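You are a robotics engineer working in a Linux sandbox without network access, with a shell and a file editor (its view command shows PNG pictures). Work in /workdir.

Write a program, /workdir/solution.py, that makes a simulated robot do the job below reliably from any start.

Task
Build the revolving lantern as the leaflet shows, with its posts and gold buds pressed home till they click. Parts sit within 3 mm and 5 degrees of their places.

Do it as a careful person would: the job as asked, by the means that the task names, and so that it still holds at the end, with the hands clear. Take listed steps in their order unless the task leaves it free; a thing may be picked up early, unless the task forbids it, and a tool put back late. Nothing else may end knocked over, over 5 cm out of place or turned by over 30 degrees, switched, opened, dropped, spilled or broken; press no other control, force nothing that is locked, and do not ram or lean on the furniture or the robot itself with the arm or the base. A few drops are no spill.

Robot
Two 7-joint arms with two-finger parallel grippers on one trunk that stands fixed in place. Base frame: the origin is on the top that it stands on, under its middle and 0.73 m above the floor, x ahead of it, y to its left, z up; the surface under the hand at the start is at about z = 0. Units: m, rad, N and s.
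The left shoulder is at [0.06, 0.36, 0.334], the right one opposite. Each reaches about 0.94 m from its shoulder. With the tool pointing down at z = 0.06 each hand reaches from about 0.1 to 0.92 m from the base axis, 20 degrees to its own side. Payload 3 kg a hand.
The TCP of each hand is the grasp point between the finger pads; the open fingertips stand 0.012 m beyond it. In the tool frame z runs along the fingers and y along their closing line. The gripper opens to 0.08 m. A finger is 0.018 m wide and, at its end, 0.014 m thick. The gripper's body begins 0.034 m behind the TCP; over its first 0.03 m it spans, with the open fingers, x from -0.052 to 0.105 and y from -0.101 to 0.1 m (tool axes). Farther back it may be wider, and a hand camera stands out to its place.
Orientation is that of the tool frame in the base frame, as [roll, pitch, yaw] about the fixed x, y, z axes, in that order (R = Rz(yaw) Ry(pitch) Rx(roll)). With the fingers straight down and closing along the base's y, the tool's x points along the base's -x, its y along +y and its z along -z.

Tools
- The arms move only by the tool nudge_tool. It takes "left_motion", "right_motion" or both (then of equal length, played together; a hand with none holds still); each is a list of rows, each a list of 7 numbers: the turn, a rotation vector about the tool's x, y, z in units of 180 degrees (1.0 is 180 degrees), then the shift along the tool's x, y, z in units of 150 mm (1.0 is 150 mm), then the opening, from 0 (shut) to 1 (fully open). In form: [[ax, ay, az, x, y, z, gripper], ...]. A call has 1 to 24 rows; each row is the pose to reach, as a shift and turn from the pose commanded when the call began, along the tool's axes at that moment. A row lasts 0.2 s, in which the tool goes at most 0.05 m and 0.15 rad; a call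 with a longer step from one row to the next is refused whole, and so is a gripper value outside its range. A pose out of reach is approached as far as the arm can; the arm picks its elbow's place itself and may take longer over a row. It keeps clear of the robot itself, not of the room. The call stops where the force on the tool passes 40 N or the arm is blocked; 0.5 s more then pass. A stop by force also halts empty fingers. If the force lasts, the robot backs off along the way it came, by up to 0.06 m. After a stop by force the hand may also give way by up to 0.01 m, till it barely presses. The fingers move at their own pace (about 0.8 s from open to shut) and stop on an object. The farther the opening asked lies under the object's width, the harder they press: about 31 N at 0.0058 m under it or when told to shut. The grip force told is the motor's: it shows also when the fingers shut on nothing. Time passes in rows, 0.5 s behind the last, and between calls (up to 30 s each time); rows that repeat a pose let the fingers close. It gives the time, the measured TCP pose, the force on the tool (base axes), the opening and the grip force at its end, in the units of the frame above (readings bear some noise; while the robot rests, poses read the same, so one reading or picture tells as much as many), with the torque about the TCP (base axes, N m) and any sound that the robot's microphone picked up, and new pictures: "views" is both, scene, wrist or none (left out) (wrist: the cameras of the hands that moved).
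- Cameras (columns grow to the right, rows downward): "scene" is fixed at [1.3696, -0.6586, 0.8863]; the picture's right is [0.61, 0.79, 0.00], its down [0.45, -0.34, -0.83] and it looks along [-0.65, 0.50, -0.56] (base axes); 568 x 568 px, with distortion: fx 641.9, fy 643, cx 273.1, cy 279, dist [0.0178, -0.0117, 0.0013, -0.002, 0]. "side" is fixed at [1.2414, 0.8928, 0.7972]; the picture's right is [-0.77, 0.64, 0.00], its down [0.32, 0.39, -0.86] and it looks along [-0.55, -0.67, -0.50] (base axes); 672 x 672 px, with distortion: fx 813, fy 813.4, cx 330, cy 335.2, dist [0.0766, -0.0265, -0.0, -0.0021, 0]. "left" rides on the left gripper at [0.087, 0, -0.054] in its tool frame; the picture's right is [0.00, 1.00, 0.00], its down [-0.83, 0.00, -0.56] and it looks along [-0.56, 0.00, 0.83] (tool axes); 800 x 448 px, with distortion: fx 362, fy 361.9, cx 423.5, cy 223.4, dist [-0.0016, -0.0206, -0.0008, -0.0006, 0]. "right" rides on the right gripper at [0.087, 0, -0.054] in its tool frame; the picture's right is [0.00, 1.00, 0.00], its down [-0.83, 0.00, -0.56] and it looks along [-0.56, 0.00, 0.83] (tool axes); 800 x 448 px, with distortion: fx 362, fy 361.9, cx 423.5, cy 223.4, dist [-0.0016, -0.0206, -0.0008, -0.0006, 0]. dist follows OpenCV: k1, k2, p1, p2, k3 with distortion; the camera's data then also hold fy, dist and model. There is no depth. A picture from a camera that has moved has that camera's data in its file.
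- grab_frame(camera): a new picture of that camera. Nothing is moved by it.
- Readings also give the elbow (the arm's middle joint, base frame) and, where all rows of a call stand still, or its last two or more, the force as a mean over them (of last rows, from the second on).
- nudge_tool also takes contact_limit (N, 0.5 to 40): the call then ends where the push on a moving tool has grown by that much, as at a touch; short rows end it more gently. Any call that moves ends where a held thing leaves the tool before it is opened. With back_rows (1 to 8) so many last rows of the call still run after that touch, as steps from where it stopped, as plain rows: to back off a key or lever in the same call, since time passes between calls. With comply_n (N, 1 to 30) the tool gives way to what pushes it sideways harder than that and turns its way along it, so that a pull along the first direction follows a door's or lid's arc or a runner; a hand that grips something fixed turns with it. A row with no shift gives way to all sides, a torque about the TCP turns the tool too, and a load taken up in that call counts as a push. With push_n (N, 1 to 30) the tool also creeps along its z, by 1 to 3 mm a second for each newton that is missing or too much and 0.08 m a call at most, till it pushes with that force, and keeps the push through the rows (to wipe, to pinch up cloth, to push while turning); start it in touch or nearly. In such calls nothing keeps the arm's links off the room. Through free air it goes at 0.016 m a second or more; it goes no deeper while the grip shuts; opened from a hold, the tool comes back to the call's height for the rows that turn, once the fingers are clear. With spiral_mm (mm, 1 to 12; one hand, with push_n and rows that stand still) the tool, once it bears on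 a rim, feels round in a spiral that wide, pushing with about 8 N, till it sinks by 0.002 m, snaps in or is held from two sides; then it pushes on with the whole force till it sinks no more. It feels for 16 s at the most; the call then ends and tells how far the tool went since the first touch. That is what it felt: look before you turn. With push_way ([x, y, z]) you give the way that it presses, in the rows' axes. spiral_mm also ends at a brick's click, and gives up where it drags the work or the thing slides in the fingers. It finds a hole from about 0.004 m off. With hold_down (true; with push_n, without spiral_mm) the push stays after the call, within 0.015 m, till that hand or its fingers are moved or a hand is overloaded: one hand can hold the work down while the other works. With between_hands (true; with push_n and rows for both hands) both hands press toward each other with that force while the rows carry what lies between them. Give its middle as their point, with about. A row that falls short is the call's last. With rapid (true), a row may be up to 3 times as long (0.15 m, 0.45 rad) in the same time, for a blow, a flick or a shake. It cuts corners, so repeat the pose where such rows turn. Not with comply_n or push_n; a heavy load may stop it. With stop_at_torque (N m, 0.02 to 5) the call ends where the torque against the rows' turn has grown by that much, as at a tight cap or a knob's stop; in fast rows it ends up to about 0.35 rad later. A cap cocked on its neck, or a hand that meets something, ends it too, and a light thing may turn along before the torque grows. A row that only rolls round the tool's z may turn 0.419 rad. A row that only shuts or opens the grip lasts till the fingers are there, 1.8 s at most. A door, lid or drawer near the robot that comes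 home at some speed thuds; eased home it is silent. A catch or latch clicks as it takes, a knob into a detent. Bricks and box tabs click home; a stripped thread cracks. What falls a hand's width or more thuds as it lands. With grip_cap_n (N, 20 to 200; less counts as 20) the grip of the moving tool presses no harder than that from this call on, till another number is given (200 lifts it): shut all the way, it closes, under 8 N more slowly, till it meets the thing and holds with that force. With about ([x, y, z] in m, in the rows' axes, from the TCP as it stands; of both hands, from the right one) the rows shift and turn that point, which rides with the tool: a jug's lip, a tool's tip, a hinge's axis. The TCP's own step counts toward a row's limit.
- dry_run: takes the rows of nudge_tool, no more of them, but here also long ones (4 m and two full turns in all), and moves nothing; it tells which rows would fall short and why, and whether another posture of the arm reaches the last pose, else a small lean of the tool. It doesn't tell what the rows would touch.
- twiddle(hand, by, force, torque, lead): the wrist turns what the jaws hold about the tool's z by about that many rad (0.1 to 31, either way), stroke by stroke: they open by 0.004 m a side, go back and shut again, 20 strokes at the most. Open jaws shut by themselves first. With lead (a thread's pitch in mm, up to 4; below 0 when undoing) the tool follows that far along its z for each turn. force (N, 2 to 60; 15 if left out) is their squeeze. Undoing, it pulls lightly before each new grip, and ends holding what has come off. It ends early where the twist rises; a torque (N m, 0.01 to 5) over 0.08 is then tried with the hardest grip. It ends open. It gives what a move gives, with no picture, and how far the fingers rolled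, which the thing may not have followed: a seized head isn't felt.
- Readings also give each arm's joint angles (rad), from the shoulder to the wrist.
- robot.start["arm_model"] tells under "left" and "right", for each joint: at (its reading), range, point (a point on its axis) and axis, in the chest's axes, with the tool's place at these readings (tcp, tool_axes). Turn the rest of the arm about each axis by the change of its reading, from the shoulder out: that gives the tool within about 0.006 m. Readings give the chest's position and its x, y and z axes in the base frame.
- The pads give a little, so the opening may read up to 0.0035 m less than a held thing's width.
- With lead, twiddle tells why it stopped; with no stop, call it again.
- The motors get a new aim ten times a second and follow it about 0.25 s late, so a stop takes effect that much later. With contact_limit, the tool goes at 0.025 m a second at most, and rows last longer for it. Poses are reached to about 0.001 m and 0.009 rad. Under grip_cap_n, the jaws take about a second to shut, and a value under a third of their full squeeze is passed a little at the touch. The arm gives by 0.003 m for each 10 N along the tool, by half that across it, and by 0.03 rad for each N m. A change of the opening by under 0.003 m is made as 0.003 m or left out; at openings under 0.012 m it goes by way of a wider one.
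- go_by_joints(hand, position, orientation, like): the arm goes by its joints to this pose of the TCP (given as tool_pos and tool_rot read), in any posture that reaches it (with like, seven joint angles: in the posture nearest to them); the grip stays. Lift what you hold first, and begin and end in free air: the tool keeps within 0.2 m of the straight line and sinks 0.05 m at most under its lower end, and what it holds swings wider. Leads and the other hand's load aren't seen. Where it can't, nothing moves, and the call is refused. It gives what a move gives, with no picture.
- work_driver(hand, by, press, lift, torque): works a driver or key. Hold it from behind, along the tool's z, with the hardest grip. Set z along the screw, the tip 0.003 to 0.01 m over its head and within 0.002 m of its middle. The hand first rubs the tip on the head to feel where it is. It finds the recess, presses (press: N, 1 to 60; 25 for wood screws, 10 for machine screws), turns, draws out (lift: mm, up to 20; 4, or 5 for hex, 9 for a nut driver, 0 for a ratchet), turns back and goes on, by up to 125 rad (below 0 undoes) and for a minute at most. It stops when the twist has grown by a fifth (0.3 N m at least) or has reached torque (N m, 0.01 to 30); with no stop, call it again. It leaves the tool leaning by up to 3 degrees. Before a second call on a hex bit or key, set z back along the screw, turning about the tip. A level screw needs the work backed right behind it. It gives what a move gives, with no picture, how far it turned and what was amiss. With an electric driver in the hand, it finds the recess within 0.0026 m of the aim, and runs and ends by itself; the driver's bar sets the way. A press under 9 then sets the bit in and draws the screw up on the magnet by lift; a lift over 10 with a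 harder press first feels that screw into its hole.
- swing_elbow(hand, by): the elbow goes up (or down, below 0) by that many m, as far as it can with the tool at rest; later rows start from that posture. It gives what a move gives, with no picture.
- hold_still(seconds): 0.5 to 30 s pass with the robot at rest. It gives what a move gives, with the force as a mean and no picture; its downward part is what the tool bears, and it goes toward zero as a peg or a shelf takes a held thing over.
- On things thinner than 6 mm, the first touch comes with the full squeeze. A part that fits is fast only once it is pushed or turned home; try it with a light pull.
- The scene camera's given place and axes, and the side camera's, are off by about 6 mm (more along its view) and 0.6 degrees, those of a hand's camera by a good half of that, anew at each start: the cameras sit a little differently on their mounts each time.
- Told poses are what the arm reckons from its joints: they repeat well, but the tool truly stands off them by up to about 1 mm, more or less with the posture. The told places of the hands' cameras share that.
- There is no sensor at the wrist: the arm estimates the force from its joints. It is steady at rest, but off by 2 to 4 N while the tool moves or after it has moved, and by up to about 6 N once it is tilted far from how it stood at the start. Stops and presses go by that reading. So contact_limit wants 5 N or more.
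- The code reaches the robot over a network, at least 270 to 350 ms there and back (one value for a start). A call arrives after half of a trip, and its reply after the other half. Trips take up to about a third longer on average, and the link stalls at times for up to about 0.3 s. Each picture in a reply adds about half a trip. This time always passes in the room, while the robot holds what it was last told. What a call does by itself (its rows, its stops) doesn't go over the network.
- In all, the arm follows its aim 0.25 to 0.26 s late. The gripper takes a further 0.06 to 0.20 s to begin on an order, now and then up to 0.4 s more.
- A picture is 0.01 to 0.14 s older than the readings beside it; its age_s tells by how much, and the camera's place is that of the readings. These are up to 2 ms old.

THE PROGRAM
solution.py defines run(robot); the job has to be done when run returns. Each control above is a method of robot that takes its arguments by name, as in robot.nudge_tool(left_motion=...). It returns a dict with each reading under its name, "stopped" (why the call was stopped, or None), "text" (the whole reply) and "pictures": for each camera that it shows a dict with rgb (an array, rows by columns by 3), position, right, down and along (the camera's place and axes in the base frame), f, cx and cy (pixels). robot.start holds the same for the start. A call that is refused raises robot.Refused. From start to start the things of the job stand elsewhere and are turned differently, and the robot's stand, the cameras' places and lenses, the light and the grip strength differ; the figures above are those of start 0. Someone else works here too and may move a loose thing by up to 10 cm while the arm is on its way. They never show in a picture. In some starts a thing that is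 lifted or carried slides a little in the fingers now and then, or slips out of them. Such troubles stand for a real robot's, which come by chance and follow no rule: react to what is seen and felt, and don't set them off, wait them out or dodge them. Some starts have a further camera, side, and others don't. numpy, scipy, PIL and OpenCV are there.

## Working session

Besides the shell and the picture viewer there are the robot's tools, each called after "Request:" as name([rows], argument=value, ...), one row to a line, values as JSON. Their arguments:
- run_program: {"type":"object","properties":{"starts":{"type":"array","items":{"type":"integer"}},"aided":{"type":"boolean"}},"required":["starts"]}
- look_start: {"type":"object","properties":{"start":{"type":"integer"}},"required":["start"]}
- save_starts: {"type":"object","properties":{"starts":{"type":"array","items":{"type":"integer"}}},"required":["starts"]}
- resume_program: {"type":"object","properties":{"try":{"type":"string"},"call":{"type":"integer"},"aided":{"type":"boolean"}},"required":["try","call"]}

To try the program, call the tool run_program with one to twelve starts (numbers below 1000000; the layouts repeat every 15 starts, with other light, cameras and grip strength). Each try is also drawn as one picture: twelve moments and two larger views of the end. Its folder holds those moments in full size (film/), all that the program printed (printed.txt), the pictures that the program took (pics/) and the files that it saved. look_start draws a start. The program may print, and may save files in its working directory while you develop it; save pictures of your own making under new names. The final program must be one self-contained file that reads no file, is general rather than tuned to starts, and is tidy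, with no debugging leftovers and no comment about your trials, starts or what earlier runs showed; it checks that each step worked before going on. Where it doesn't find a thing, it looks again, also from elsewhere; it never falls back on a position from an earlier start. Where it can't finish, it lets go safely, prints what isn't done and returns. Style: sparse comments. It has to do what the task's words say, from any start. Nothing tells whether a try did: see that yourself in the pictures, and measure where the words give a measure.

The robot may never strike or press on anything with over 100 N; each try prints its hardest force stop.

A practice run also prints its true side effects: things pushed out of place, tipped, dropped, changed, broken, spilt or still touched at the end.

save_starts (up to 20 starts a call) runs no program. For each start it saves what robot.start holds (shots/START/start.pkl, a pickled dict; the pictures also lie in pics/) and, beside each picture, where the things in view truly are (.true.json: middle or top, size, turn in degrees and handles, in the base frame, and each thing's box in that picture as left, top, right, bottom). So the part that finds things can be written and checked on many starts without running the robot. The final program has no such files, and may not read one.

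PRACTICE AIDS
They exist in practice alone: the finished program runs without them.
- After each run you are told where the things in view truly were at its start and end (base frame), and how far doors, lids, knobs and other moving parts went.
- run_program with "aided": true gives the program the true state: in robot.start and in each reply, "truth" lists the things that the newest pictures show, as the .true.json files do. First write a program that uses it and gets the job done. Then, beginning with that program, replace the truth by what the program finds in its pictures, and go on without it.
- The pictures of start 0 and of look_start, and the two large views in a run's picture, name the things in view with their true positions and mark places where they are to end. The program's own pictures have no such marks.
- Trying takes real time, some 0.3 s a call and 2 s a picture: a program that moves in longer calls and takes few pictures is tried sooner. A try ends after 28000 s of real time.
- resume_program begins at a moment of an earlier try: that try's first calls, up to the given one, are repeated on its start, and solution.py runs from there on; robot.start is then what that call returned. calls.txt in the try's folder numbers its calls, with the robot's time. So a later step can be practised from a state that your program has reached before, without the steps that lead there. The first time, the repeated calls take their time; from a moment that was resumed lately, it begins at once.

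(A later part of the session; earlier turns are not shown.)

```bash
cd /workdir/dev/src && cat d_sight.py e_search.py f_kit.py
```

```text
# ---------------------------------------------------------------- pictures

# Ranges of log(red / green), log(green / blue) and log(red), each relative to the tray's wood.
TINTS = {RED: ((0.55, 3), (-1.2, 0.3), (-3, 0.5)), MAROON: ((0.2, 3), (-0.17, 0.22), (-4, -0.05)),
         PINK: ((0.22, 0.56), (-1, -0.25), (-1, 1)), YELLOW: ((-0.1, 0.4), (0.35, 2), (-1.2, 1)),
         GOLD: ((-0.05, 0.42), (0.1, 0.6), (-1.1, 1)), WOOD: ((-0.1, 0.22), (-0.11, 0.24), (-0.6, 1)),
         WHITE: ((-0.3, -0.03), (-0.6, -0.15), (-0.4, 1)), GREEN: ((-3, -0.14), (-0.4, 0.6), (-3, -0.2)),
         DARK: ((-1, 3), (-2, 1), (-5, -0.85)), TABLE: ((-0.18, 0.14), (-0.45, -0.02), (-3, -0.42))}


class Camera:
    """A hand camera: where it sits on the tool, and its colour balance."""

    def __init__(self, picture, tool):
        axes = np.array([picture['right'], picture['down'], picture['along']]).T
        self.mount = inv(tool) @ pose(picture['position'], Rotation.from_matrix(axes).as_matrix())
        self.focus = np.array([picture['f'], picture.get('fy', picture['f'])])
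        self.centre = np.array([picture['cx'], picture['cy']])
        self.dist = np.array(picture.get('dist', np.zeros(5)), float)
        self.size = np.array(picture['rgb'].shape[1::-1])
        self.tray = np.array([190.0, 170.0, 120.0])


class View:
    """One picture with the pose it was taken from, and what stood in its way."""

    def __init__(self, camera, rgb, tool, opening, blockers=()):
        self.camera, self.tool, self.blockers = camera, tool, blockers
        self.rgb = cv2.GaussianBlur(np.ascontiguousarray(rgb, np.uint8), (0, 0), 0.7)
        self.fingers = finger_boxes(opening)

    @property
    def pose(self):
        return self.tool @ self.camera.mount

    def project(self, points):
        """Pixels of points; those outside the picture get a negative column."""
        local = carry(inv(self.pose), points)
        x, y = np.moveaxis(local[..., :2] / np.maximum(local[..., 2:], 1e-6), -1, 0).clip(-3, 3)
        k1, k2, p1, p2, k3 = self.camera.dist
        r = np.minimum(x * x + y * y, 2.5)
        bend = 1 + r * (k1 + r * (k2 + r * k3))
        flat = np.stack([x * bend + 2 * p1 * x * y + p2 * (r + 2 * x * x),
                         y * bend + 2 * p2 * x * y + p1 * (r + 2 * y * y)], -1)
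        return flat * self.camera.focus + self.camera.centre

    def shows(self, points, border=4):
        """Which points lie in the picture and clear of the fingers."""
        uv = self.project(points)
        good = ((uv > border) & (uv < self.camera.size - border)).all(-1)
        eye = at(self.camera.mount)
        rays = carry(inv(self.tool), points) - eye
        good &= rays @ self.camera.mount[:3, 2] > 0.01
        for centre, half in self.fingers:
            a, b = [(centre + s * (half + 0.002) - eye) / np.where(rays == 0, 1e-9, rays) for s in (-1, 1)]
            enter, leave = np.minimum(a, b).max(-1), np.maximum(a, b).min(-1)
            good &= (enter > leave) | (leave < 0)
        return good

    def sample(self, uv):
        """Balanced colours at pixels; the tray is 1 in each channel."""
        rgb = cv2.remap(self.rgb, uv.astype(np.float32), None, cv2.INTER_LINEAR, borderMode=cv2.BORDER_REPLICATE)
        return rgb / self.camera.tray.astype(np.float32)


def likeness(rgb, colour):
    """How well balanced colours match one of the kit's, from 0 to 1."""
    r, g, b = np.moveaxis(np.log(np.maximum(rgb, 0) + 0.02), -1, 0)
    match = 1.0
    for value, (low, high), soft in zip((r - g, g - b, r), TINTS[colour], (0.08, 0.1, 0.2)):
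        match = match * np.clip(np.minimum(value - low, high - value) / soft + 0.5, 0, 1)
    return match


def first_hit(things, eye, rays):
    """Distance, colour, thing number and solid number of what each ray meets first."""
    far, what = np.full(len(rays), np.inf), np.full((3, len(rays)), -1)
    for k, thing in enumerate(things):
        towards = thing.middle - eye
        near = np.flatnonzero(towards @ towards - (rays @ towards).clip(0) ** 2 < thing.shape.radius ** 2)
        if len(near):
            reach, solid = thing.shape.cast(carry(inv(thing.pose), eye), rays[near] @ thing.pose[:3, :3])
            first = reach < far[near]
            near, solid = near[first], solid[first]
            far[near], what[:, near] = reach[first], (thing.shape.colours[solid], np.full(len(near), k), solid)
    return far, *what


class Outline:
    """The colour edges of a thing that a view should show, and where the picture has them."""

    def __init__(self, thing, view, others):
        shape, eye = thing.shape, at(view.pose)
        self.view = view
        facing = np.einsum('nfi,ni->nf', shape.faces, carry(inv(thing.pose), eye) - shape.points) > 0
        sharp = np.einsum('ni,ni->n', shape.faces[:, 0], shape.faces[:, 1]) < 0.5
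        use = np.where(sharp, facing.any(1), facing[:, 0] != facing[:, 1]) & (shape.colours[shape.owner] != PLAIN)
        use[use] = view.shows(carry(thing.pose, shape.points[use]))
        points, runs = carry(thing.pose, shape.points[use]), shape.runs[use] @ thing.pose[:3, :3].T
        sight, far = unit(points - eye), np.linalg.norm(points - eye, axis=1)
        across, pixel = unit(np.cross(sight, runs)), 1 / view.camera.focus[0]
        rays = unit(np.r_[sight - 1.3 * pixel * across, sight + 1.3 * pixel * across])
        hits = first_hit([thing, *others, *view.blockers], eye, rays)
        reach, colour, which, solid = (h.reshape(2, -1) for h in hits)
        own = (which == 0) & (solid == shape.owner[use])
        good = (own[0] != own[1]) & (colour[0] != colour[1]) & (reach.min(0) > far - 0.012)
        self.points, self.runs = points[good], runs[good]
        self.inner, self.outer = np.where(own[0], colour, colour[::-1])[:, good]
        self.across = (across * np.where(own[0], 1, -1)[:, None])[good]

    def measure(self, move, reach):
        """Finds each edge within reach pixels of where it is expected after the move."""
        uv, ahead, beside = self.view.project(
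            carry(move, [self.points, self.points + 0.1 * self.runs, self.points + 1e-4 * self.across]))
        self.length = (np.linalg.norm(ahead - uv, axis=1) * 10).clip(0, 12)
        self.normal = unit((ahead - uv)[:, ::-1] * (1, -1))
        self.normal *= np.sign((self.normal * (beside - uv)).sum(1))[:, None]
        steps = np.arange(-reach - 2, reach + 2.01, 0.5)
        rgb = self.view.sample(uv[:, None] + steps[:, None] * self.normal[:, None])
        change = np.linalg.norm(rgb[:, 2:] - rgb[:, :-2], axis=2)[:, 2:-2]
        before, slope, after = change[:, :-2], change[:, 1:-1], change[:, 2:]
        gate = np.zeros_like(slope)
        for colour in np.unique(self.inner):
            match = likeness(rgb[self.inner == colour], colour)
            gate[self.inner == colour] = match[:, :-8] * (1 - match[:, 8:])
        for colour in {TABLE, RED} & set(self.outer.tolist()):
            rows = (self.outer == colour) & (self.inner != DARK)
            if rows.any():
                match = likeness(rgb[rows], colour)
                gate[rows] = np.maximum(gate[rows], 0.8 * match[:, 8:] * (1 - match[:, :-8]))
        score = gate * np.minimum(slope / 0.06, 1) * (slope >= before) * (slope > after)
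        merit = score * np.sqrt(slope) * np.exp(-0.7 * (steps[4:-4] / reach) ** 2)
        best = np.arange(len(uv)), merit.argmax(1)
        bow = np.minimum(before[best] - 2 * slope[best] + after[best], -1e-6)
        offset = steps[4:-4][best[1]] + np.clip(0.25 * (before[best] - after[best]) / bow, -0.25, 0.25)
        self.found, self.trust = uv + offset[:, None] * self.normal, score[best]

    def errors(self, move, slack):
        """Errors in pixels, their weights, the points, and the errors' change with a shift of each point."""
        points = carry(move, self.points)
        error = ((self.view.project(points) - self.found) * self.normal).sum(1)
        seen = self.view.pose
        local = carry(inv(seen), points)
        pull = self.normal * self.view.camera.focus / local[:, 2:]
        pull = np.c_[pull, -(pull * local[:, :2]).sum(1) / local[:, 2]] @ seen[:3, :3].T
        return error, self.length * self.trust / (1 + (error / slack) ** 2) ** 2, points, pull


def outlines(group, views, others):
    lines = (Outline(t, view, [o for o in (*group, *others) if o is not t]) for t in group for view in views)
    return [line for line in lines if len(line.points) > 3]


def support(lines, move=np.eye(4)):
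    """The share of the expected edges that the pictures have."""
    for line in lines:
        line.measure(move, 2.5)
    return sum(line.errors(move, 2.5)[1].sum() for line in lines) / (sum(line.length.sum() for line in lines) + 20)


def swelling(pull):
    """The errors' change as all outlines swell, by one pixel and by one millimetre."""
    return np.c_[np.ones(len(pull)), np.linalg.norm(pull, axis=1) / 1000]


def fit(group, views, others, spread, pivot=None, reaches=(10, 5, 2.5)):
    """The rigid move that brings things to where the pictures have them, and its support.

    spread: how far they may be off, in mm along and degrees about the pivot's axes."""
    pivot = pose(group[0].middle) if pivot is None else pivot
    stiffness = np.diag(1 / np.r_[np.array(spread) * np.repeat([0.001, DEG], 3), 0.3, 0.2] ** 2)
    state, move = np.zeros(8), np.eye(4)
    for reach in reaches:
        lines, undo = outlines([t.moved(move) for t in group], views, others), inv(move)
        for line in lines:
            line.measure(np.eye(4), reach)
        for slack in (reach, reach / 2, reach / 2) if lines else ():
            error, weight, points, pull = map(np.concatenate, zip(*(line.errors(move @ undo, slack) for line in lines)))
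            lever = np.cross(points - at(move @ pivot), pull)
            J = np.c_[pull @ pivot[:3, :3], lever @ pivot[:3, :3], swelling(pull)]
            error, weight = error + J[:, 6:] @ state[6:], weight / 6
            state -= np.linalg.solve(J.T * weight @ J + stiffness, J.T @ (weight * error) + stiffness @ state)
            move = pivot @ pose(state[:3], rot(state[3:6])) @ inv(pivot)
    return move, support(lines, move @ undo)


def refit(group, views, others, spread, pivot=None):
    """The better of a fit that looks close by and one that looks farther."""
    fits = (fit(group, views, others, spread, pivot, reaches) for reaches in ((8, 4, 2.5), (24, 12, 5, 2.5)))
    return max(fits, key=lambda result: result[1])


def balance(camera, views, base):
    """Sets the camera's colour balance by the tray round the base."""
    line = np.linspace(-0.12, 0.12, 25)
    ring = carry(base, [(x, y, TRAY_TOP - BASE_TOP) for x in line for y in line if max(abs(x), abs(y)) > 0.105])
    colours = [view.sample(view.project(ring)[None])[0, view.shows(ring)] for view in views]
    camera.tray = camera.tray * np.median(np.concatenate(colours), 0)


def calibrate(camera, views, place, others):
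    """Corrects the camera's mount from several views of the base; gives the base's pose and support."""
    stiffness = np.diag(1 / np.r_[[0.01] * 3, [0.02] * 3, 0.05, 0.05, 0.0005, 0.001, 0.001, 0.1, 0.3, 0.2] ** 2)
    state = np.zeros(14)
    for reach in (24, 16, 8, 4, 2.5, 2.5):
        lines, undo = outlines([Thing(BASE, place)], views, others), inv(place)
        for line in lines:
            line.measure(np.eye(4), reach)
        for slack in (reach, reach / 2, reach / 3) if lines else ():
            A, b = stiffness.copy(), stiffness @ state
            for line in lines:
                error, weight, points, pull = line.errors(place @ undo, slack)
                seen = line.view.pose
                J = np.c_[-pull @ seen[:3, :3], -np.cross(points - at(seen), pull) @ seen[:3, :3],
                          pull, np.cross(points - at(place), pull), swelling(pull)]
                A, b = A + J.T * weight @ J / 6, b + J.T @ (weight * (error + J[:, 12:] @ state[12:])) / 6
            step = -np.linalg.solve(A, b)
            state += step
            camera.mount = camera.mount @ pose(step[:3], rot(step[3:6]))
            place = pose(at(place) + step[6:9], rot(step[9:12]) @ place[:3, :3])
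    return place, support(lines, place @ undo)


# ---------------------------------------------------------------- searching

CELL = 0.004


def cover(view, things):
    """For each pixel, the height in cm of the tallest known thing that shows there; fingers count as 255."""
    patches = [(255, carry(view.tool, box_corners(b[None] + [[0], [0.002]]))) for b in view.fingers]
    for thing in (*things, *view.blockers):
        for solid in thing.shape.solids:
            corners = carry(thing.pose, solid.rings.reshape(-1, 3))
            patches.append((max(int(corners[:, 2].max() * 100) + 1, 0), corners))
    heights, seen = np.zeros(view.camera.size[::-1], np.uint8), view.pose
    for height, corners in sorted(patches, key=lambda patch: patch[0]):
        if ((corners - at(seen)) @ seen[:3, 2]).min() > 0.005:
            cv2.fillConvexPoly(heights, cv2.convexHull(view.project(corners).astype(np.int32)), height)
    return cv2.dilate(heights, np.ones((5, 5), np.uint8))


class Chart:
    """Maps of how much each place looks like a colour, over the views that have it clear of known things."""

    def __init__(self, views, known, low, high, table=(-np.inf, np.inf)):
        self.views, self.covers, self.maps = views, [cover(view, known) for view in views], {}
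        self.table, self.lines = table, [np.arange(a, b, CELL) for a, b in zip(low, high)]
        self.grid = np.stack(np.meshgrid(*self.lines, [0.0]), -1)[:, :, 0]

    def map(self, colour, z):
        """The sum of likenesses and the number of views at each place."""
        key = colour, round(z / CELL)
        if key not in self.maps:
            points = self.grid + Z * key[1] * CELL
            total, count = self.maps[key] = np.zeros((2, *points.shape[:2]), np.float32)
            for view, heights in zip(self.views, self.covers):
                uv = view.project(points).astype(np.float32)
                clear = cv2.remap(heights, uv, None, cv2.INTER_NEAREST, borderValue=255) < max(z * 100, 0.5)
                if z < 0.03:
                    eye = at(view.pose)
                    behind = (eye + (points - eye) * eye[2] / (eye[2] - z))[..., :2]
                    clear &= ((behind > self.table[0]) & (behind < self.table[1])).all(-1)
                total[clear] += likeness(view.sample(uv)[clear], colour)
                count += clear
        return self.maps[key]

    def match(self, solids, stance):
        """How well solids in this stance stand out from their surroundings at each place."""
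        layers = {}
        for solid in solids:
            corners = carry(stance, solid.rings.reshape(-1, 3))
            low, high = corners[:, 2].min(), corners[:, 2].max()
            top = max((low + high) / 2, high - 0.012)
            for z in np.arange(top, low - 1e-6, -0.05) if solid.colour == MAROON else [top]:
                layers.setdefault((solid.colour, round(z, 3)), []).append(corners[:, :2])
        scores = []
        for (colour, z), plans in layers.items():
            half = int(np.abs(np.concatenate(plans)).max() / CELL) + 5
            inside = np.zeros((2 * half + 1, 2 * half + 1), np.uint8)
            for plan in plans:
                cv2.fillConvexPoly(inside, cv2.convexHull(((plan / CELL + half) * 16).astype(np.int32)), 1, shift=4)
            if colour == GREEN:
                inside -= cv2.erode(inside, np.ones((3, 3), np.uint8))
            ring = cv2.dilate(inside, np.ones((7, 7), np.uint8)) - inside
            total, count = self.map(colour, z)
            wide = cv2.morphologyEx(total / (count + 0.01), cv2.MORPH_OPEN, np.ones_like(inside))
            (inner, seen), (outer, seen_round) = (
                [cv2.filter2D(m, -1, mask / mask.sum()) for m in (total - wide * count, count)]
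                for mask in (inside, ring))
            scores.append(np.clip(inner / (seen + 0.3) - outer / (seen_round + 0.01), 0, 1))
        return np.prod(scores, 0) ** (1 / len(scores))

    def peaks(self, solids, stances, count):
        """The likeliest places, each as its stances with the best first."""
        scores = np.array([self.match(solids, stance) for stance in stances])
        best = scores.max(0)
        rows, columns = np.nonzero((best == ndimage.maximum_filter(best, 9)) & (best > 0.02))
        for k in np.argsort(-best[rows, columns])[:count]:
            around = tuple(slice(max(i - 3, 0), i + 4) for i in (rows[k], columns[k]))
            local = scores[(slice(None), *around)].reshape(len(stances), -1)
            places = self.grid[around].reshape(-1, 3)[local.argmax(1)]
            yield [shifted(stances[s], places[s]) for s in np.argsort(-local.max(1))]


def best_views(thing, views, count):
    """The views that show most of a thing, and largest."""
    points = thing.cloud[::len(thing.shape.cloud) // 20]
    merit = np.array([view.shows(points).mean() / np.linalg.norm(at(view.pose) - thing.middle) for view in views])
    return [views[k] for k in np.argsort(-merit)[:count] if merit[k] > 0]


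def identify(guesses, views, known, spread):
    """Fits each guess at one thing; gives the best of them and its support."""
    views, results = best_views(guesses[0], views, 10), []
    for guess in guesses:
        move, share = fit([guess], views, known, spread, reaches=(14, 7, 4, 2.5))
        results.append((share, guess.moved(move)))
    share, thing = max(results, key=lambda result: result[0])
    return thing, share


def resting(shape, z, tilts=(0,), turns=(0,)):
    """Poses of a shape that rests at height z with its middle over the origin; angles in degrees."""
    poses = [spin(Z * turn * DEG) @ spin(Y * tilt * DEG) for tilt in tilts for turn in turns]
    return [shifted(p, np.r_[-carry(p, shape.middle)[:2], z - carry(p, shape.cloud)[:, 2].min()]) for p in poses]


# ---------------------------------------------------------------- the parts

@dataclass(eq=False)
class Grip:
    pose: np.ndarray    # of the tool, in the part's frame
    width: float
    play: float         # between each open finger and the part
    cost: float
    lean: float = 110   # how many degrees the tool may lean

    @property
    def opening(self):
        return self.width + 2 * self.play


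def top_grips(height, width, play=10, pitches=(0,), yaws=(0,)):
    """Grips from above at a height on the part's axis; mm and degrees."""
    return [Grip(hand_pose(Z * height / 1000, yaw * DEG, pitch * DEG), width / 1000, play / 1000,
                 abs(pitch) / 10 + yaw / 100) for pitch in pitches for yaw in yaws]


def side_grips(height, width, play, pitches):
    """Grips across the axis, with the camera toward either end, deep and shallow."""
    return [Grip(hand_pose(Z * height / 1000, 0, s * pitch * DEG) @ pose(-Z * back / 1000), width / 1000, play / 1000,
                 (90 - pitch) / 20 + 0.5 * (s < 0) + 0.2 * (back - 3))
            for pitch in pitches for s in (1, -1) for back in (3.5, 6)]


def rough_grips(part):
    """Upright grips from all sides that reach under a small part's outermost points, for tight spots."""
    grips = []
    for yaw in range(0, 360, 10) if part.shape.radius < 0.03 else ():
        tool = hand_pose(part.middle, yaw * DEG)
        cloud = carry(inv(tool), part.cloud)
        ends = np.array([cloud[s * cloud[:, 1] > (s * cloud[:, 1]).max() - 0.0005].mean(0) for s in (-1, 1)])
        (x, y, _), (skew, width, _) = ends.mean(0), ends[1] - ends[0]
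        for aside, over in itertools.product((0, 0.004, -0.004), (0.002, 0.005)):
            tips = cloud[:, 2].max() - over
            if abs(skew) / 2 + abs(aside) < 0.0085 and tips > ends[:, 2].max() + 0.0015:
                grips.append(Grip(inv(part.pose) @ tool @ pose((x + aside, y, tips - 0.012)), width, 0.004,
                                  0.5 + 100 * (abs(aside) + abs(skew) + over), lean=3))
    return grips


@dataclass
class Kind:
    name: str
    shape: Shape
    seats: list             # where they go, in the base's frame
    turns: int              # its symmetry; 0 is round
    marks: list             # the solids to search for
    stances: list           # how it may rest
    tries: int              # how many of these to fit at each likely place
    spread: tuple           # how far off a likely place may be
    least: float            # the support that counts as found
    grips: list             # for putting it in
    lead: float             # height over its seat at which it is lined up
    entered: float          # height over its seat below which it has found its way in
    clicks: bool = False
    rack: Shape = None
    side_grips: list = ()   # for standing it up

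    @property
    def footing(self):
        return np.linalg.norm(self.shape.cloud[:, :2], axis=1).max()

    @property
    def nearby(self):
        return np.minimum(self.spread, (4, 4, 1, 8, 8, 8))

    @property
    def spins(self):
        count = self.turns or 24
        return [spin(Z * 2 * np.pi * k / count) for k in range(count)]

    def matched(self, goal, now):
        """The goal, turned by the part's symmetry to be most like the present pose."""
        yaw = twist_between(goal, now)
        return goal @ spin(Z * (yaw - wrap(yaw, 2 * np.pi / self.turns) if self.turns else yaw))


class Part(Thing):
    def __init__(self, kind, place):
        super().__init__(kind.shape, place)
        self.kind = kind

    @property
    def stands(self):
        return tilt_of(self.pose) < 30 * DEG


def corner_seats(z):
    return [upright((x * PITCH, y * PITCH, z)) for x, y in CORNERS]


def screen_kind(name, shape, way):
    seats = [upright(s * PITCH * way, np.pi / 2 * way[0]) for s in (-1, 1)]
    return Kind(name, shape, seats, 2, [0], resting(shape, 0.016, turns=(0, 90)), 1, (5, 5, 2, 3, 3, 3), 0.3,
                top_grips(133, 4, 9), lead=0.168, entered=0.006, rack=SCREEN_RACK)


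COMPASS = range(0, 360, 45)
POSTS = Kind('post', POST, corner_seats(-0.014), 4, [0, 1, 2, 3], resting(POST, 0.014), 1, (5, 5, 1, 2, 2, 2), 0.33,
             top_grips(147, 16), lead=0.024, entered=0.009, clicks=True, rack=POST_RACK)
LAMPS = Kind('lamp', LAMP, [pose()], 0, [0, 1],
             resting(LAMP, TRAY_TOP) + resting(LAMP, 0) + resting(LAMP, 0.003, [95], range(0, 360, 20)), 3,
             (6, 6, 6, 8, 8, 8), 0.28, top_grips(97, 4, 10, (0, 12, -12, 24, -24)), lead=0.018, entered=0.004,
             side_grips=side_grips(52, 16, 10, (90, 80, 70, 60)))
DRUMS = Kind('drum', DRUM, [pose(Z * 0.030)], 0, [3],
             resting(DRUM, TRAY_TOP) + resting(DRUM, 0.002, [13], COMPASS) + resting(DRUM, 0.006, [90], range(0, 360, 20)),
             4, (8, 8, 6, 8, 8, 8), 0.4, top_grips(99, 16, 10, (0, 15, -15)), lead=0.095, entered=0.005,
             side_grips=side_grips(101, 16, 10, (80, 70, 60, 50)))
YELLOWS = screen_kind('yellow screen', YELLOW_SCREEN, X)
PINKS = screen_kind('pink screen', PINK_SCREEN, Y)
FRAMES = Kind('top frame', FRAME, [pose(Z * 0.142)], 4, list(range(6)),
              resting(FRAME, TRAY_TOP, turns=range(0, 90, 10)), 1, (6, 6, 5, 3, 3, 6), 0.45,
              top_grips(24, 21, yaws=(0, 30, 60)), lead=0.03, entered=0.004)
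BUDS = Kind('bud', BUD, corner_seats(0.151), 0, [0], resting(BUD, 0.006) + resting(BUD, 0.006, [90], COMPASS), 9,
            (6, 6, 8, 15, 15, 15), 0.42, top_grips(15, 22, 7, (0, 15, -15)), lead=0.02, entered=0.007, clicks=True,
            side_grips=side_grips(13.5, 22, 6, (90, 75)))
STEPS = [POSTS, LAMPS, DRUMS, YELLOWS, PINKS, FRAMES, BUDS]
```

```bash
cd /workdir/dev/src && cat g_scene.py h_arm.py
```

```text
# ---------------------------------------------------------------- the scene

class Scene:
    """What is known of the table: the fixed things, the lantern so far and the loose parts."""

    def __init__(self):
        self.tray, self.table, self.fixed, self.lantern, self.loose = None, None, [], [], []

    @property
    def base(self):
        return self.lantern[0].pose

    def things(self, *but):
        return [t for t in self.fixed + self.lantern + self.loose if t not in but]

    def parts(self, kind):
        return [part for part in self.loose if part.kind is kind]

    def missing(self, kind):
        return len(kind.seats) - sum(thing.shape is kind.shape for thing in self.lantern + self.loose)

    def ground(self, points):
        """The height of what lies under points; before the first look round, of the tallest part."""
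        if self.tray is None:
            return 0.2
        return TRAY_TOP * (np.abs(carry(inv(self.tray.pose), points)[..., :2]) < TRAY.boxes[0, 1, :2]).all(-1)

    def move_lantern(self, move):
        for thing in self.lantern:
            thing.pose = move @ thing.pose

    def bounds(self, margin=0.17):
        corners = carry(self.tray.pose, box_corners(TRAY.boxes))[:, :2]
        return corners.min(0) - (0.08, margin), corners.max(0) + (0.08, margin)

    def find_base(self, views):
        chart = Chart(views, [], (0.2, -0.5), (0.8, 0.5))
        return next(chart.peaks(BASE.solids[:1], resting(BASE, 0.02, turns=range(0, 90, 6)), 1), [None])[0]

    def find_furniture(self, views, base):
        """Adds the tray, the table's extent, the leaflet and any white counter beside the table."""
        base = upright(at(base), wrap(yaw_of(base), np.pi / 2))
        self.lantern = [Thing(BASE, base)]
        tray = Thing(TRAY, shifted(base, Z * (TRAY_TOP - BASE_TOP)))
        self.tray = tray.moved(fit([tray], views, self.lantern, (20, 20, 0.01, 0.01, 0.01, 4), reaches=(40, 20, 8, 4))[0])
        self.fixed = [self.tray]
        low, high = self.bounds(0.4)
        chart = Chart(views, self.lantern, low - (0.1, 0), high + (0.1, 0))

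        total, count = chart.map(TABLE, 0)
        spans = [line[total.sum(k) > 0.3 * count.sum(k) + 1] for k, line in enumerate(chart.lines)]
        self.table = np.array([np.percentile(np.r_[span, tray.cloud[:, k]], (0, 100)) for k, span in enumerate(spans)]).T

        leaning = [upright(Z * 0.004, a * DEG) @ spin(-Y * 29.3 * DEG) for a in range(-24, 25, 3)]
        for poses in chart.peaks(LEAFLET.solids[:1], leaning, 1):
            guesses = [Thing(LEAFLET, poses[0] @ pose(Y * d)) for d in np.arange(-0.12, 0.13, 0.04)]
            fits = [(*fit([g], views, self.things(), (20, 30, 1, 0.5, 0.5, 5), g.pose, (24, 12, 6, 3)), g) for g in guesses]
            move, share, guess = max(fits, key=lambda f: f[1])
            if share > 0.3:
                self.fixed.append(guess.moved(move))

        total, count = chart.map(WHITE, 0.06)
        ys = chart.lines[1] - at(tray.pose)[1]
        white = ys[total.sum(1) > 0.5 * count.sum(1) + 1]
        for side in (-1, 1):
            beyond = side * white[side * white > TRAY.boxes[0, 1, 1]]
            if len(beyond):
                self.fixed.append(Thing(COUNTER, upright(at(tray.pose), np.pi * (side < 0)) @ pose(Y * beyond.min())))

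    def find(self, kind, views, count, bounds):
        """Up to count more parts of a kind that the views show."""
        known, results = self.things(), []
        marks = [kind.shape.solids[k] for k in kind.marks]
        for poses in Chart(views, self.things(self.tray), *bounds, self.table).peaks(marks, kind.stances, count + 5):
            thing, share = identify([Thing(kind.shape, p) for p in poses[:kind.tries]], views, known, kind.spread)
            roofed = first_hit(self.fixed, thing.middle, Z[None])[0][0] < np.inf
            if share > kind.least and -0.008 < thing.bottom < 0.02 and not roofed:
                results.append((share, Part(kind, self.settled(kind, thing.pose))))
        found = []
        for _, part in sorted(results, key=lambda result: -result[0]):
            if all(gap(part.middle, other.middle) > 0.018 for other in found):
                found.append(part)
        return found[:count]

    def gather(self, kinds, views, bounds):
        """Adds the missing parts that the views show, with the racks that they stand in."""
        for kind in filter(self.missing, kinds):
            found = self.find(kind, views, self.missing(kind), bounds)
            self.loose += found
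            self.fixed += [Thing(kind.rack, upright(at(p.pose), yaw_of(p.pose))) for p in found if kind.rack]

    def settled(self, kind, place):
        """A measured pose, put level and down on what it nearly rests on."""
        if kind.rack:
            return place
        middle, axis = carry(place, kind.shape.middle), place[:3, 2]
        tilt = min(map(tilt_of, kind.stances), key=lambda t: abs(t - tilt_of(place)))
        if abs(tilt - tilt_of(place)) < 5 * DEG:
            axis = unit(axis * (1, 1, 0)) * np.sin(tilt) + Z * np.cos(tilt)
        thing = Thing(kind.shape, pointing(middle, axis))
        if kind.turns:
            thing.pose = thing.pose @ spin(Z * twist_between(thing.pose, place))
        thing.pose = shifted(thing.pose, middle - thing.middle)
        cloud = thing.cloud
        drops = [(cloud[:, 2] - level).min() for level in (self.ground(cloud), BASE_TOP, BASE_TOP + 0.15)]
        drop = min(drops, key=abs)
        return shifted(thing.pose, -Z * drop * (abs(drop) < 0.0045))

    def stations(self, things):
        """Places on the lantern's flat top where a hand lying level can stand a part."""
        framed = any(t.shape is FRAME and t not in self.loose for t in things)
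        spot = pose((0.066, 0, 0.15) if framed else (0.06, 0, 0))
        return [self.base @ turn @ spot for turn in POSTS.spins]

    def free_spots(self, part, radius):
        """Roomy places on the tray and the table, well away from the lantern, the best first."""
        spots = carry(self.tray.pose, [(x, s * y, 0) for x in np.arange(-0.115, 0.13, 0.02) for s in (-1, 1)
                                       for y in (*np.arange(0.2, 0.39, 0.02), 0.5)])
        spots[:, 2] = self.ground(spots)
        clouds = [t.cloud[::3, :2] for t in self.things(part, self.tray)]
        room = np.min([np.linalg.norm(spots[:, None, :2] - c, axis=2).min(1) for c in clouds], 0) - radius
        merit = np.minimum(room, 0.06) - 0.03 * np.linalg.norm(spots - part.middle, axis=1) - 0.03 * (spots[:, 2] == 0)
        chosen = []
        for k in np.argsort(-merit):
            if room[k] > 0.02 and all(gap(spots[k], other) > 0.05 for other in chosen):
                chosen.append(spots[k])
        return chosen[:16]


class Room:
    """The free space among things. Distances are reckoned up to REACH."""
    REACH = 0.03

    def __init__(self, scene, things):
        points = np.concatenate([t.cloud for t in things])
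        self.scene, self.points = scene, points[np.argsort(points[:, 1])]

    def near(self, low, high):
        low, high = low - self.REACH, high + self.REACH
        points = self.points[slice(*np.searchsorted(self.points[:, 1], (low[1], high[1])))]
        points = points[(points[:, 2] > low[2]) & (points[:, 2] < high[2])]
        return points[(points[:, 0] > low[0]) & (points[:, 0] < high[0])]

    def boxes(self, boxes, place):
        """How far boxes are from the things, and how far from the ground."""
        corners = carry(place, box_corners(boxes))
        over = (corners[:, 2] - self.scene.ground(corners)).min()
        if over < 0:
            return 0, over
        points = carry(inv(place), self.near(corners.min(0), corners.max(0)))
        return min(box_distance(boxes, points), self.REACH), over

    def hand(self, tool, opening):
        fingers = np.array(self.boxes(finger_boxes(opening), tool))
        return fingers if fingers.min() < 0 else np.minimum(fingers, np.array(self.boxes(HAND_BOXES, tool)) - 0.003)

    def arm(self, model, q):
        centres, radii = model.balls(q)
        points = self.near(centres.min((0, 1)) - radii.max(), centres.max((0, 1)) + radii.max())[::3]
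        apart = cKDTree(points).query(centres, distance_upper_bound=0.15)[0]
        return (np.minimum(apart, centres[..., 2] - self.scene.ground(centres)) - radii).min()

    def passage(self, arm, tool):
        """The room round a hand and its load."""
        room = self.hand(tool, arm.read('opening')).min()
        return min(room, *self.boxes(arm.load.shape.boxes, tool @ arm.load.pose)) if arm.load else room


# ---------------------------------------------------------------- planning

HOVER = pose(-0.06 * Z)


@dataclass
class Plan:
    cost: float
    arm: object
    part: Part
    grip: Grip
    pick: np.ndarray
    place: np.ndarray

    @property
    def goal(self):
        return self.place @ inv(self.grip.pose)


def cheapest(plans):
    return min(filter(None, plans), key=lambda plan: plan.cost, default=None)


class Planner:
    """Ways to take a part in one of some grips and put it at one of some goals."""

    def __init__(self, room, arms, kind, grips, goals):
        self.room, self.arms, self.spins, self.grips = room, arms, np.array(kind.spins), grips
        self.aim_at(goals)

    def aim_at(self, goals):
        self.goals, self.placings = goals, {}

    def choices(self, grip, place, most_lean=180, margin=0.0015):
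        """Clear tool poses that have a part in this grip at the place, each with its cost."""
        tools = place @ self.spins @ grip.pose
        leans, slants, found = np.arccos(np.clip(-tools[:, 2, 2], -1, 1)), np.abs(tools[:, 2, 1]), []
        for k in np.flatnonzero((leans < min(most_lean, grip.lean) * DEG) & (slants < 0.4)):
            apart, over = self.room.hand(tools[k], grip.opening)
            if leans[k] > 5 * DEG and apart > margin:
                apart = min(apart, self.room.hand(tools[k] @ HOVER, grip.opening)[0])
            if apart > margin and over > 0.001:
                found.append((0.008 / apart + leans[k] + 2 * slants[k], tools[k]))
        return found

    def reach(self, arm, choices):
        """The cost and the pose of the choice that suits an arm best."""
        choices = [(cost + 0.5 * gap(carry(tool, -0.2 * Z), arm.model.points[0]), tool) for cost, tool in choices
                   if arm.sign * at(tool)[1] > -0.3]
        choices = sorted(choices, key=lambda choice: choice[0])[:30]
        options = arm.model.postures([tool for _, tool in choices], arm.joints) if choices else []
        for cost, n, q in sorted(((cost + choices[n][0], n, q) for cost, n, q in options), key=lambda o: o[0]):
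            if self.room.arm(arm.model, q) > 0.008:
                return cost, choices[n][1]
        return np.inf, None

    def placing(self, grip):
        if grip not in self.placings:
            choices = [choice for goal in self.goals for choice in self.choices(grip, goal)]
            self.placings[grip] = [self.reach(arm, choices) for arm in self.arms]
        return self.placings[grip]

    def picks(self, part, margin=0.0015):
        """The grips that leave a margin round the hand, each with its choices, the best first."""
        picks = [(grip, self.choices(grip, part.pose, 50, margin)) for grip in self.grips]
        return sorted((pick for pick in picks if pick[1]), key=lambda pick: pick[0].cost + min(c for c, _ in pick[1]))

    def plan(self, part, margin=0.0015):
        """The best way for this part, or None."""
        plans = []
        for tried, (grip, choices) in enumerate(self.picks(part, margin)[:12] if self.goals else ()):
            if plans and tried > 2:
                break
            for arm, (second, place) in zip(self.arms, self.placing(grip)):
                first, pick = self.reach(arm, choices if second < np.inf else [])
                if pick is not None:
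                    plans.append(Plan(grip.cost + first + second, arm, part, grip, pick, place))
        return cheapest(plans)


# ---------------------------------------------------------------- the arms

class Link:
    """The robot's controls, with the newest readings and the number of clicks heard."""

    def __init__(self, robot):
        self.robot, self.readings, self.clicks = robot, robot.start, 0

    def call(self, control, **arguments):
        try:
            self.readings = getattr(self.robot, control)(**arguments)
        except self.robot.Refused as refusal:
            raise Trouble(f'{control} was refused: {refusal}') from None
        self.clicks += bool(re.search('heard:.*(snap|click)', self.readings['text']))
        return self.readings


class Arm:
    """One arm, with the pose and opening that it was last told and the part that it holds (in the tool's frame)."""

    def __init__(self, link, side):
        start = link.readings
        self.link, self.side, self.sign = link, side, 1 if side == 'left' else -1
        chest = pose(start['chest position'], np.array(start['chest axes']).T)
        self.model = Kinematics(start['arm_model'][side], chest)
        self.aim, self.opening, self.load = self.tool, 0.08, None
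        self.camera = Camera(start['pictures'][side], self.tool)
        self.told_mount = self.camera.mount

    def read(self, name):
        return self.link.readings[f'{self.side}_{name}']

    @property
    def tool(self):
        return pose(self.read('tool_pos'), Rotation.from_euler('xyz', self.read('tool_rot')).as_matrix())

    @property
    def joints(self):
        return np.array(self.read('joint angles'))

    @property
    def held(self):
        return Part(self.load.kind, self.aim @ self.load.pose)

    @property
    def body(self):
        boxes = np.r_[HAND_BOXES, finger_boxes(self.read('opening'))]
        return Thing(Shape([brick(PLAIN, *b) for b in boxes], spacing=0.015, skin=0.02), self.tool)

    def row(self, turn=(0, 0, 0), shift=(0, 0, 0)):
        return np.r_[np.divide(turn, np.pi), np.divide(shift, 0.15), min(self.opening / 0.08, 1)].tolist()

    def view(self, picture, blockers):
        tool = pose(self.read('tool_pos'), Camera(picture, np.eye(4)).mount @ inv(self.told_mount))
        return View(self.camera, picture['rgb'], tool, self.read('opening'), blockers)

    def check_load(self):
        if self.load and self.read('opening') < 0.0015:
            raise Trouble(f'the {self.load.kind.name} is no longer in the fingers')

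    def slide(self, target, step=0.035, limit=None, rest=0):
        """Moves in a straight line; with a limit, only till it touches. Tells whether it got there."""
        start, move = self.aim, inv(self.aim) @ target
        turn, shift = rotvec(move), at(move)
        count = int(np.clip(np.ceil(max(np.linalg.norm(shift) / step, np.linalg.norm(turn) / 0.1)), 1, 24 - rest))
        shares = np.minimum(np.arange(1, count + rest + 1) / count, 1)
        options = {'contact_limit': limit} if limit else {}
        reply = self.link.call('nudge_tool', **{self.side + '_motion': [self.row(s * turn, s * shift) for s in shares]},
                               **options)
        self.aim = target
        if reply['stopped']:
            share = carry(inv(start), at(self.tool)) @ shift / max(shift @ shift, 1e-12)
            on_line = start @ pose(share * shift, rot(np.clip(share, 0, 1) * turn))
            self.aim = on_line if limit else self.tool
        self.check_load()
        if reply['stopped'] and not limit:
            raise Trouble(f'the {self.side} arm was stopped: {reply["stopped"]}')
        return not reply['stopped']

    def grip(self, opening):
        self.opening = opening
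        self.link.call('nudge_tool', **{self.side + '_motion': [self.row()]})

    def jump(self, target, q):
        reply = self.link.call('go_by_joints', hand=self.side, position=at(target).tolist(),
                               orientation=[float(angle) for angle in roll_pitch_yaw(target)], like=q.tolist())
        self.aim = self.tool if reply['stopped'] else target
        self.check_load()
        if reply['stopped']:
            raise Trouble(f'the {self.side} arm was stopped: {reply["stopped"]}')

    def follow(self, room, target):
        """Whether a short straight move to the target is clear."""
        move = inv(self.aim) @ target
        if np.linalg.norm(at(move)) > 0.15 or angle_between(self.aim, target) > 0.3:
            return False
        ends = min(room.passage(self, self.aim), room.passage(self, target), 0.015)
        between = (self.aim @ pose(s * at(move), rot(s * rotvec(move))) for s in np.linspace(0.1, 0.9, 9))
        reached = self.model.inverse(target[None], [self.joints], relax=False)[1][0]
        return reached and all(room.passage(self, tool) > ends - 0.001 for tool in between)

    def route(self, room, target):
        """A pose to rise to, and the postures and poses of a clear joint move from there to over the target."""
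        for _, _, q in self.model.postures([target], self.joints):
            if room.arm(self.model, q) < 0.005:
                continue
            for level in np.arange(min(at(self.aim)[2], at(target)[2]), 0.55, 0.025):
                ends = np.array([shifted(T, Z * max(level - at(T)[2], 0)) for T in (self.aim, target)])
                (first, last), good = self.model.inverse(ends, [self.joints, q])
                if not good[1] or min(room.passage(self, T) for T in ends) < 0.02:
                    continue
                line = np.linspace(first, last, 25)
                tools = self.model.forward(line)[0]
                if room.arm(self.model, line) > 0.015 and all(room.passage(self, T) > 0.02 for T in tools):
                    legs = min(int(np.abs(last - first)[:6].max() / 1.1) + 1, 4)
                    return ends[0], [(tools[k], line[k]) for k in range(24 // legs, 24, 24 // legs)] + [(ends[1], last)]
        raise Trouble(f'the {self.side} arm has no clear way')

    def travel(self, room, target):
        if not self.follow(room, target):
            raised, legs = self.route(room, target)
            if at(raised)[2] > at(self.aim)[2] + 0.001:
                self.slide(raised)
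            for tool, q in legs:
                self.jump(tool, q)
        if not np.allclose(self.aim, target, atol=2e-4):
            self.slide(target)
```

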